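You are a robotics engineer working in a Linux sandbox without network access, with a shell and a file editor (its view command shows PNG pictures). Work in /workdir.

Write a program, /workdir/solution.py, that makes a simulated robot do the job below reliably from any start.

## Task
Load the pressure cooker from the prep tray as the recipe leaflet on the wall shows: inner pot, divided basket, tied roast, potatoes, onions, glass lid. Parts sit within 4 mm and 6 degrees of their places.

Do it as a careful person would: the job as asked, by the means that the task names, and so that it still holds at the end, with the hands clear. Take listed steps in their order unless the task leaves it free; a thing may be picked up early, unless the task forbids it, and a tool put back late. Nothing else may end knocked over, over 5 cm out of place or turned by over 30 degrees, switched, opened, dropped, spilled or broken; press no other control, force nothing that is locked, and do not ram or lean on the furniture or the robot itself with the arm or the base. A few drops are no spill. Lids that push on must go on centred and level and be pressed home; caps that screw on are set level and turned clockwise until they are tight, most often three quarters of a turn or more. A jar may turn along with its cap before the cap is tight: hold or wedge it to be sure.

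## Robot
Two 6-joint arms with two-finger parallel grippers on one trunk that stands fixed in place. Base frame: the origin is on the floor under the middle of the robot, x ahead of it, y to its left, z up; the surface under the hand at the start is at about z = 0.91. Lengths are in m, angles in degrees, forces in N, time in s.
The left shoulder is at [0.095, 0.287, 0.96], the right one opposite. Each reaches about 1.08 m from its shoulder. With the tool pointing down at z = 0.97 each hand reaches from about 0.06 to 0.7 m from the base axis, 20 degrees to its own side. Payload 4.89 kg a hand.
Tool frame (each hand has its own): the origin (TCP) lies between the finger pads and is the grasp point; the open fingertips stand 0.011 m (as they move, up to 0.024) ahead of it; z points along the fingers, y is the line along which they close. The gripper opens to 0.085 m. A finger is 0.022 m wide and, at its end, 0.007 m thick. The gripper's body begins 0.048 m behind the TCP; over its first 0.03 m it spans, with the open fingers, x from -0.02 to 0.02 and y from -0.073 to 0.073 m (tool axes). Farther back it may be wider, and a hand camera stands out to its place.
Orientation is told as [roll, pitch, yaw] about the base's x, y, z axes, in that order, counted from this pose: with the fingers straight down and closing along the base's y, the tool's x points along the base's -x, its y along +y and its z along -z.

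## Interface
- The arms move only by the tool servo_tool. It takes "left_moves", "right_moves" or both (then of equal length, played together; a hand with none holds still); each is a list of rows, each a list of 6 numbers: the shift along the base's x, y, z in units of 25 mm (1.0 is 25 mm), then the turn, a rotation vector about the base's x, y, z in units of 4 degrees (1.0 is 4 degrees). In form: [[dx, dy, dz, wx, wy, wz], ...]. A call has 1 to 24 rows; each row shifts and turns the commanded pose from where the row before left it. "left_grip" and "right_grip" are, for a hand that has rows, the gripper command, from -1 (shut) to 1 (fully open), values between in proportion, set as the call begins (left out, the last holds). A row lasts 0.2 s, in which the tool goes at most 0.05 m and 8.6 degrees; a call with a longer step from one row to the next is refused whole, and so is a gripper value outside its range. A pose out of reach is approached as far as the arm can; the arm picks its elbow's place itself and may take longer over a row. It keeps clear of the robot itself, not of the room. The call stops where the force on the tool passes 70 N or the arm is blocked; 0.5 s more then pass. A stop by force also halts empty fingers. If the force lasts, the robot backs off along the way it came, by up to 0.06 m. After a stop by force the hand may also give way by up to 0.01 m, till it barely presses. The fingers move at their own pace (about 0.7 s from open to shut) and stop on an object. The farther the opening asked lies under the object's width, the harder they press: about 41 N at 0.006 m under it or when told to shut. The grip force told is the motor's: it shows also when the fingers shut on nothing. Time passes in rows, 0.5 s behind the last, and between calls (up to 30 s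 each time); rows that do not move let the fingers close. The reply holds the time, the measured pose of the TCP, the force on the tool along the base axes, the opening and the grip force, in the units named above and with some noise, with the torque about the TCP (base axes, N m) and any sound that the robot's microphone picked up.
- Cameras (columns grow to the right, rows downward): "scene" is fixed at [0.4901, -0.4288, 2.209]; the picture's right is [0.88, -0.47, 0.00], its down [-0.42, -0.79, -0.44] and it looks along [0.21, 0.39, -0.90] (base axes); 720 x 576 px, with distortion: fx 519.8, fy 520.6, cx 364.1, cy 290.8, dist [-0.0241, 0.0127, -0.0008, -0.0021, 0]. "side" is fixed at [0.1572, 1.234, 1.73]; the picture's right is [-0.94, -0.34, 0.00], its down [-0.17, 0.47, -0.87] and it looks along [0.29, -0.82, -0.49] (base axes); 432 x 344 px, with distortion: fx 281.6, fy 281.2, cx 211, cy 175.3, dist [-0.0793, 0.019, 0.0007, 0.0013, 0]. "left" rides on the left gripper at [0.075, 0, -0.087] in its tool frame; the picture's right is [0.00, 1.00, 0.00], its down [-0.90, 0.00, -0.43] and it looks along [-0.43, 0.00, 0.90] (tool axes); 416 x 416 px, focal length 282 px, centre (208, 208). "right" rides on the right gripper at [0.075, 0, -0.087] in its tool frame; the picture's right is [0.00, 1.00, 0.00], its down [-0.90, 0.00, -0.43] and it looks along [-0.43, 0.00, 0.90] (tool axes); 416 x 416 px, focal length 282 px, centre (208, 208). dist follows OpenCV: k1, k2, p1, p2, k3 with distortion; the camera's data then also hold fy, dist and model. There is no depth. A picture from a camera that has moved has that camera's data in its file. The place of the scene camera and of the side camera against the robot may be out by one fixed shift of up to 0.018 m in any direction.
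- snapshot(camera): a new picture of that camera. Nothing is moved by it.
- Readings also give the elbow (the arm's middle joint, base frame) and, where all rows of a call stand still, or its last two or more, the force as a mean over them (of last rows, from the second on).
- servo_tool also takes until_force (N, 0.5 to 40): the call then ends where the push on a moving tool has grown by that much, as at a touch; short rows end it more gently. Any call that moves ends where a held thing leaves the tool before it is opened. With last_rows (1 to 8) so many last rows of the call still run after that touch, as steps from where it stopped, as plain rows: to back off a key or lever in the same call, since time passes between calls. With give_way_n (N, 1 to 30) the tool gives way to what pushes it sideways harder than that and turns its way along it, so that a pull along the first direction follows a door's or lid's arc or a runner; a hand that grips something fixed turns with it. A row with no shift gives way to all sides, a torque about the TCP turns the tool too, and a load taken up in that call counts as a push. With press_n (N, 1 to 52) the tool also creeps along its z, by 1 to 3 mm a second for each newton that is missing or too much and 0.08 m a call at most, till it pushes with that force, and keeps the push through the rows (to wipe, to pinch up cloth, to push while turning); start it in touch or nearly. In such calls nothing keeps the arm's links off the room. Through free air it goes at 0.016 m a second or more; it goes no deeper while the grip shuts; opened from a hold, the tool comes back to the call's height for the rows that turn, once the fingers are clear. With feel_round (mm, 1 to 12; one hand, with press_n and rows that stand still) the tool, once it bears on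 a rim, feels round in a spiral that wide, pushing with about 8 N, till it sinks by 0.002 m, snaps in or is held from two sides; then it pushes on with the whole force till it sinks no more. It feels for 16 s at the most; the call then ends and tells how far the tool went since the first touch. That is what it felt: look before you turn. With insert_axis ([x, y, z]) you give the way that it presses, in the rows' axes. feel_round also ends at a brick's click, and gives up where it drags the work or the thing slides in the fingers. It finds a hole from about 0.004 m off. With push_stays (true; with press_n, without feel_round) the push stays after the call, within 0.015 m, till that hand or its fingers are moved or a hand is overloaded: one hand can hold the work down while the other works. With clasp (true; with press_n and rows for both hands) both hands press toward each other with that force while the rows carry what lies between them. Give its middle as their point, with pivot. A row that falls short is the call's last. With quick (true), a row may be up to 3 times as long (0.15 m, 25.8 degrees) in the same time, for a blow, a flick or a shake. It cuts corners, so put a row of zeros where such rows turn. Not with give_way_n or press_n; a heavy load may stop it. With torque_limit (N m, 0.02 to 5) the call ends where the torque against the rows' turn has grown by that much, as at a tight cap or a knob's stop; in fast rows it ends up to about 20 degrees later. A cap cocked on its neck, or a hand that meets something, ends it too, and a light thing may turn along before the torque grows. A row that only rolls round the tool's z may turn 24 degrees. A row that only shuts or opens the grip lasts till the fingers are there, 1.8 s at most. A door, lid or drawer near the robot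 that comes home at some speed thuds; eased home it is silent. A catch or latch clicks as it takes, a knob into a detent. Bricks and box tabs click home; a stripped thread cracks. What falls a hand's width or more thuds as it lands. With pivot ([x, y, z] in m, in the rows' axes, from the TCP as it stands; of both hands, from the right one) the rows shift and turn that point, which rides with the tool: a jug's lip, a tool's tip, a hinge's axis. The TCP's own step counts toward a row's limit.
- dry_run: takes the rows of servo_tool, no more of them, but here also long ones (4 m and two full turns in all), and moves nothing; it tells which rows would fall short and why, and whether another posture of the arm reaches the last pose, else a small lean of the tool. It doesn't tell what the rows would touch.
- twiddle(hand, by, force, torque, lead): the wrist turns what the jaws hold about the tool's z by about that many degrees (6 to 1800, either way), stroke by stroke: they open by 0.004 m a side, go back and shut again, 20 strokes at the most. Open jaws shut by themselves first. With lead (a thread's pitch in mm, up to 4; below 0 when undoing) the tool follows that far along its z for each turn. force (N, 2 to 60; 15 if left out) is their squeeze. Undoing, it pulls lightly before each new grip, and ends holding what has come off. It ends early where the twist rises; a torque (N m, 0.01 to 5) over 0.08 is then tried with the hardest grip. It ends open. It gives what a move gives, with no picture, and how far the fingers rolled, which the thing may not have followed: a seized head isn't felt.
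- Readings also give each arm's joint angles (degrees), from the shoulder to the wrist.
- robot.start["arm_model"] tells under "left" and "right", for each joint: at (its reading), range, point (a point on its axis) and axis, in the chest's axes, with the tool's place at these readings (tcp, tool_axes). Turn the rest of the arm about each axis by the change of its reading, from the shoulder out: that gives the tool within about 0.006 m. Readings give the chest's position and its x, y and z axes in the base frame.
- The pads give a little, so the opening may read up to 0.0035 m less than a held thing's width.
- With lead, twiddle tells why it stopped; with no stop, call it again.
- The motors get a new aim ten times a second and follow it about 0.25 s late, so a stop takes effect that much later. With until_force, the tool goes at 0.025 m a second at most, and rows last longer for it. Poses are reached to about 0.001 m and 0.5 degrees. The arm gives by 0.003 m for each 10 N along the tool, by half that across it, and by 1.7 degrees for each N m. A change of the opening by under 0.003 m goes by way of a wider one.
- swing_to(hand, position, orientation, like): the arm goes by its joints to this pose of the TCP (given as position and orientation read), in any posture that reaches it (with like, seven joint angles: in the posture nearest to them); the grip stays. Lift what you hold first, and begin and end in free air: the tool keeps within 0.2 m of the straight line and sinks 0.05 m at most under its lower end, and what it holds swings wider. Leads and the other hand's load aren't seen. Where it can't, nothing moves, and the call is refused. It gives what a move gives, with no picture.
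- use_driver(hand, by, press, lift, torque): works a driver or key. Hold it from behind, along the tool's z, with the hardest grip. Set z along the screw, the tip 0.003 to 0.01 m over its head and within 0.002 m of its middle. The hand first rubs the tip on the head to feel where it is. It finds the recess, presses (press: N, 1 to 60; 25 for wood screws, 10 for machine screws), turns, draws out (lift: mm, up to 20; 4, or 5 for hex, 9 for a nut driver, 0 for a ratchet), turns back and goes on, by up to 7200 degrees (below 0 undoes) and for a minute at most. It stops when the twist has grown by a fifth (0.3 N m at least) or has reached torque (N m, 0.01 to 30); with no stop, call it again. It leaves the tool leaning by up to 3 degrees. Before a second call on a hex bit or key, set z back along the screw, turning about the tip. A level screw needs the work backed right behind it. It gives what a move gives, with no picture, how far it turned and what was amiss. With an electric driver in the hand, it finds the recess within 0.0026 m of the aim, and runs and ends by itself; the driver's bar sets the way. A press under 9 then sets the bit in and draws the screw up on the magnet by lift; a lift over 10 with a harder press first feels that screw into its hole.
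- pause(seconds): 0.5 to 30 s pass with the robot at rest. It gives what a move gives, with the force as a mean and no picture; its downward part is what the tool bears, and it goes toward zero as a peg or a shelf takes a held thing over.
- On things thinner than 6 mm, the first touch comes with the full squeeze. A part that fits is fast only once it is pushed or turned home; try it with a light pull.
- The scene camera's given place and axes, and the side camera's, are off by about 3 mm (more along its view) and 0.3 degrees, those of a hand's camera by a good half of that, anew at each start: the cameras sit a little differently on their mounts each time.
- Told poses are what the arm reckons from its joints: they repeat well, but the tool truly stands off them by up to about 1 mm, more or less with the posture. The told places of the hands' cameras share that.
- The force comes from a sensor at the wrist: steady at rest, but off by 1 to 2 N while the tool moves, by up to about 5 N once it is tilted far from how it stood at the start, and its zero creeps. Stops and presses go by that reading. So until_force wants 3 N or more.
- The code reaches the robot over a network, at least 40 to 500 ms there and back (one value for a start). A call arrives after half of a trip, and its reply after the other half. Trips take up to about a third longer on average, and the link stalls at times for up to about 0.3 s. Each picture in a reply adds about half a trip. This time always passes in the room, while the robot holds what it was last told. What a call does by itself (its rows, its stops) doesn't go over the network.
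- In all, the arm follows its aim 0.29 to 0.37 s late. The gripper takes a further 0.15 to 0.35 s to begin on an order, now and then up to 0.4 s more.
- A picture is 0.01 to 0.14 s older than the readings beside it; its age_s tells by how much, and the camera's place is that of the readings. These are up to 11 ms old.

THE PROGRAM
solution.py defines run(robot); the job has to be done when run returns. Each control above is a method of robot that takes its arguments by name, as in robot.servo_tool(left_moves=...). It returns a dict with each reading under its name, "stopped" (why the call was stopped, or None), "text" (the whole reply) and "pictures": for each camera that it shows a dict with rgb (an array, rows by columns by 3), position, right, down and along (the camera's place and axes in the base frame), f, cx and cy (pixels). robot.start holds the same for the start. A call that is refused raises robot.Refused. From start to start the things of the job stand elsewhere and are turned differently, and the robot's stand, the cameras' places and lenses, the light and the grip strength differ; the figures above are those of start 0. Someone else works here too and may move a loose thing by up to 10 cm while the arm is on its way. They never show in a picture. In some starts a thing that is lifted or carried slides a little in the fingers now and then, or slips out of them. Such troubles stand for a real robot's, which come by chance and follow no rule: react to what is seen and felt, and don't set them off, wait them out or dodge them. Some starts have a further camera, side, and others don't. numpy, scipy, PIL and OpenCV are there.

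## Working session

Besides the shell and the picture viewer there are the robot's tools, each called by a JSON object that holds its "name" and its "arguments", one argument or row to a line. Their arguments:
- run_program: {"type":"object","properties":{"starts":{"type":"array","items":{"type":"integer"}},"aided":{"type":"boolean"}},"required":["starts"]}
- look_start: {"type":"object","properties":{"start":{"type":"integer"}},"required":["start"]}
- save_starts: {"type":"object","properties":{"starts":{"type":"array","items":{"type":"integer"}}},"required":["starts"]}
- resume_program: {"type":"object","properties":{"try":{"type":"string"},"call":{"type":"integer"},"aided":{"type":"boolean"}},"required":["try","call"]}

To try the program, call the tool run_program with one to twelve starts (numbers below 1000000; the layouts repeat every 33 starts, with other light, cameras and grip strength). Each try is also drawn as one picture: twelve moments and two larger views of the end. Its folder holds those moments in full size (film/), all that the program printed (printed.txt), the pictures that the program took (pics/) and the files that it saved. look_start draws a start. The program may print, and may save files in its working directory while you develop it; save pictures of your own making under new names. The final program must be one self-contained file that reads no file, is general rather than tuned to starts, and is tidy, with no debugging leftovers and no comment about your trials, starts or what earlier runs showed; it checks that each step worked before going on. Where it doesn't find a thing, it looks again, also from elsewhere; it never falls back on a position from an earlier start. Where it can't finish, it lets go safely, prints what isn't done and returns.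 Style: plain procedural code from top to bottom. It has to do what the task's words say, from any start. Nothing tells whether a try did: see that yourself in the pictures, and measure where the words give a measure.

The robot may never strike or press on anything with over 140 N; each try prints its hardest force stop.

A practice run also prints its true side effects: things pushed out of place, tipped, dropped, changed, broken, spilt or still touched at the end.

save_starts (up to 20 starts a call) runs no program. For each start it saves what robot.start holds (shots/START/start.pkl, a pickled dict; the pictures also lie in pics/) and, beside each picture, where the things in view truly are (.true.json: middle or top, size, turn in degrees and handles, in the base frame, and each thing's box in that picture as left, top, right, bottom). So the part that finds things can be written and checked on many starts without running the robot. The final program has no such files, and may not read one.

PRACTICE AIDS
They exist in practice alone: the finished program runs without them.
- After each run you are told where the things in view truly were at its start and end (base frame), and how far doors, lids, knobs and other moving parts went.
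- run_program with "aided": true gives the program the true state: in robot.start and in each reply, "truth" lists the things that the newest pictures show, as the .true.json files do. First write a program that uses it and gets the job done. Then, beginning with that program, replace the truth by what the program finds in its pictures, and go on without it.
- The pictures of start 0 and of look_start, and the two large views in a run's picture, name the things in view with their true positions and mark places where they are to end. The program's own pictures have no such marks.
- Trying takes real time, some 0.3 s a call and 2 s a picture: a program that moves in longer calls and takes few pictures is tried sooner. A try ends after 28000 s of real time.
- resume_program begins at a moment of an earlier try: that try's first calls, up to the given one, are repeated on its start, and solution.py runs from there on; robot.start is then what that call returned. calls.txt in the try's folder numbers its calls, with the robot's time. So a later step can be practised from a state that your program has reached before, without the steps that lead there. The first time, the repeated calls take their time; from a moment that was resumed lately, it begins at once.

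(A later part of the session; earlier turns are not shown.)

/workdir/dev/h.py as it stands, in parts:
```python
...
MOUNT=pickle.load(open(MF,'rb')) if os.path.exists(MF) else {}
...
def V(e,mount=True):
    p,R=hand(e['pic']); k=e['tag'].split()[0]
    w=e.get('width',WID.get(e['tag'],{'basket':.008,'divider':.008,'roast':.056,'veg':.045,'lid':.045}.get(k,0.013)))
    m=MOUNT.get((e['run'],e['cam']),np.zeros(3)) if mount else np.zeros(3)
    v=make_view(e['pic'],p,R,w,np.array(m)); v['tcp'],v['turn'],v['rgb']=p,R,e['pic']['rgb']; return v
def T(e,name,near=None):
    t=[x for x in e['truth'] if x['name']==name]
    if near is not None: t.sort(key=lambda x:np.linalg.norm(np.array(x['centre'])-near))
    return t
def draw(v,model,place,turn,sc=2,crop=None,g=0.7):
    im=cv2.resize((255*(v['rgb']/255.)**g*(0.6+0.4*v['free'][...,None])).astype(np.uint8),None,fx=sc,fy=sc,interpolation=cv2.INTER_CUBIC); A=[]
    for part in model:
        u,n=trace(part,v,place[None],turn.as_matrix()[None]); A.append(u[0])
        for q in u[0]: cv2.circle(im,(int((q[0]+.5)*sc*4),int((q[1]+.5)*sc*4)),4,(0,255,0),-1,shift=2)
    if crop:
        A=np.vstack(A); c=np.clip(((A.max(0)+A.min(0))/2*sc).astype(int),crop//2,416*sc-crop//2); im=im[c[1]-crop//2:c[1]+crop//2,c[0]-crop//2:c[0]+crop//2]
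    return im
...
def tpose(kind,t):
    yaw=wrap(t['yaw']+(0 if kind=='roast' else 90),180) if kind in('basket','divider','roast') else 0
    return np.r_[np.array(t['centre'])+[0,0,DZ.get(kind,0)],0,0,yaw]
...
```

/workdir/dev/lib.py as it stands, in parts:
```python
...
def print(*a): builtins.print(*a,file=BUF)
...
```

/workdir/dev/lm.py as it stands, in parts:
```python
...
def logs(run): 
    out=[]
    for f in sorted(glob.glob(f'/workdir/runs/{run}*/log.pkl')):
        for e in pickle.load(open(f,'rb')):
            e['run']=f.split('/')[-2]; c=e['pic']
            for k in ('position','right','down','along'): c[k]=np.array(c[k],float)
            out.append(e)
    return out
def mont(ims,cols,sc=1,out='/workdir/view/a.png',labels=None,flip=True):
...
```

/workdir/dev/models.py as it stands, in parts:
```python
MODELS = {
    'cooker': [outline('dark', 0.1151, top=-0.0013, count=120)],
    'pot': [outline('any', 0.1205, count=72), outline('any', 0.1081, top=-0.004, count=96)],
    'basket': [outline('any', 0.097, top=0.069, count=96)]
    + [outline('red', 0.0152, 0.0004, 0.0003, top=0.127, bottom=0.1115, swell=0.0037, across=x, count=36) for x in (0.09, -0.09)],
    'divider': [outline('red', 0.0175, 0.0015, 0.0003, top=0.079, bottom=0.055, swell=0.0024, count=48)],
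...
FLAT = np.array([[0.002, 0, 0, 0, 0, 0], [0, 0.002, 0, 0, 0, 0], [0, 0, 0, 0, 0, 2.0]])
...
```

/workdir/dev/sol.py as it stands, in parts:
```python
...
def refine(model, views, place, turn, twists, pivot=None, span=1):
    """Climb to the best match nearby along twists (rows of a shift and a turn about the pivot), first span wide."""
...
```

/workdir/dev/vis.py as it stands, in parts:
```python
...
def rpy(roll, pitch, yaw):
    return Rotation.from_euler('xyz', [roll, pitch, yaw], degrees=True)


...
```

```bash
cd /workdir/dev; cat > t13.py <<'E'
from h import *
ims=[]
for run in ('013','011'):
  E=logs(run)
  for i,e in enumerate(E):
    if e['tag']!='pot shut': continue
    pre=T(E[i-1],'inner pot')[0]; t=T(e,'inner pot')[0]; v=V(e); p0=tpose('pot',pre)[:3]
    g=p0-[0.11,0,0]
    a=refine(MODELS['pot'],[v],p0,rpy(0,0,0),FLAT[:2],span=5)
    b=refine(MODELS['pot'],[v],p0,rpy(0,0,0),FLAT[2:]*0.5,g,span=7)
    print(e['run'],'moved',(np.array(t['centre'])-pre['centre'])[:2]*1000,'yaw',pre['yaw'],t['yaw'],'err2',(a[0]-t['centre'])[:2]*1000,'%.2f'%a[2],'err1',(b[0]-t['centre'])[:2]*1000,'%.2f'%b[2], (e['run'],'left') in MOUNT)
    if run=='013': ims.append(draw(v,MODELS['pot'],a[0],a[1],1))
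mont(ims,3,0.8)
E
python3 t13.py
```

```text
013_start0 moved [-1.  2.] yaw -82.0 -81.0 err2 [1.1 1. ] 0.20 err1 [1.  1.3] 0.17 False
013_start13 moved [-1. -4.] yaw 173.0 171.0 err2 [-1.1 -0.3] 0.16 err1 [ 0.7 -4.6] 0.11 True
013_start21 moved [-1.  1.] yaw -82.0 -81.0 err2 [-0.9  0.1] 0.19 err1 [ 1.  -3.7] 0.11 True
013_start24 moved [-1.  7.] yaw -175.0 -171.0 err2 [-1.1  1.1] 0.19 err1 [ 0.9 -2.6] 0.13 True
013_start3 moved [-1.  2.] yaw -82.0 -81.0 err2 [-1.5 -0.6] 0.17 err1 [ 1.  -3.1] 0.10 True
013_start8 moved [-1.  4.] yaw -83.0 -81.0 err2 [ 0.6 -2.9] 0.14 err1 [ 1.  -3.2] 0.13 True
011_start1 moved [0. 0.] yaw -81.0 -81.0 err2 [-3.   0.6] 0.23 err1 [-0.1 -3.3] 0.24 True
011_start10 moved [0. 4.] yaw -85.0 -82.0 err2 [-0.5 -1.2] 0.27 err1 [-0.  -1.6] 0.24 True
011_start13 moved [-1. -4.] yaw 173.0 171.0 err2 [-2.5  1.3] 0.22 err1 [ 0.7 -3.8] 0.17 True
011_start17 moved [ 0. -2.] yaw -7.0 -8.0 err2 [-1.5  2.6] 0.23 err1 [-0.   1.7] 0.24 True
011_start21 moved [1. 0.] yaw -82.0 -82.0 err2 [-1.  -1.5] 0.25 err1 [-1.  -1.4] 0.25 True
011_start24 moved [0. 0.] yaw -175.0 -175.0 err2 [ 0.3 -0.6] 0.76 err1 [-0.  -0.4] 0.72 True
011_start27 moved [-1.  1.] yaw -82.0 -82.0 err2 [0.  1.7] 0.27 err1 [1.  1.1] 0.22 True
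011_start3 moved [0. 0.] yaw -82.0 -82.0 err2 [-2.1  2.1] 0.25 err1 [-0.  -1.4] 0.24 True
011_start31 moved [0. 0.] yaw -82.0 -82.0 err2 [ 0.1 -2.5] 0.26 err1 [-0.  -2.4] 0.26 True
011_start4 moved [0. 0.] yaw -82.0 -82.0 err2 [-2.9  3. ] 0.28 err1 [-0. -1.] 0.25 True
011_start6 moved [0. 0.] yaw -88.0 -88.0 err2 [ 0.3 -2.4] 0.26 err1 [-0.  -2.1] 0.26 True
011_start8 moved [0. 2.] yaw -83.0 -82.0 err2 [-3.5  1.6] 0.24 err1 [-0.  -0.3] 0.19 True
```

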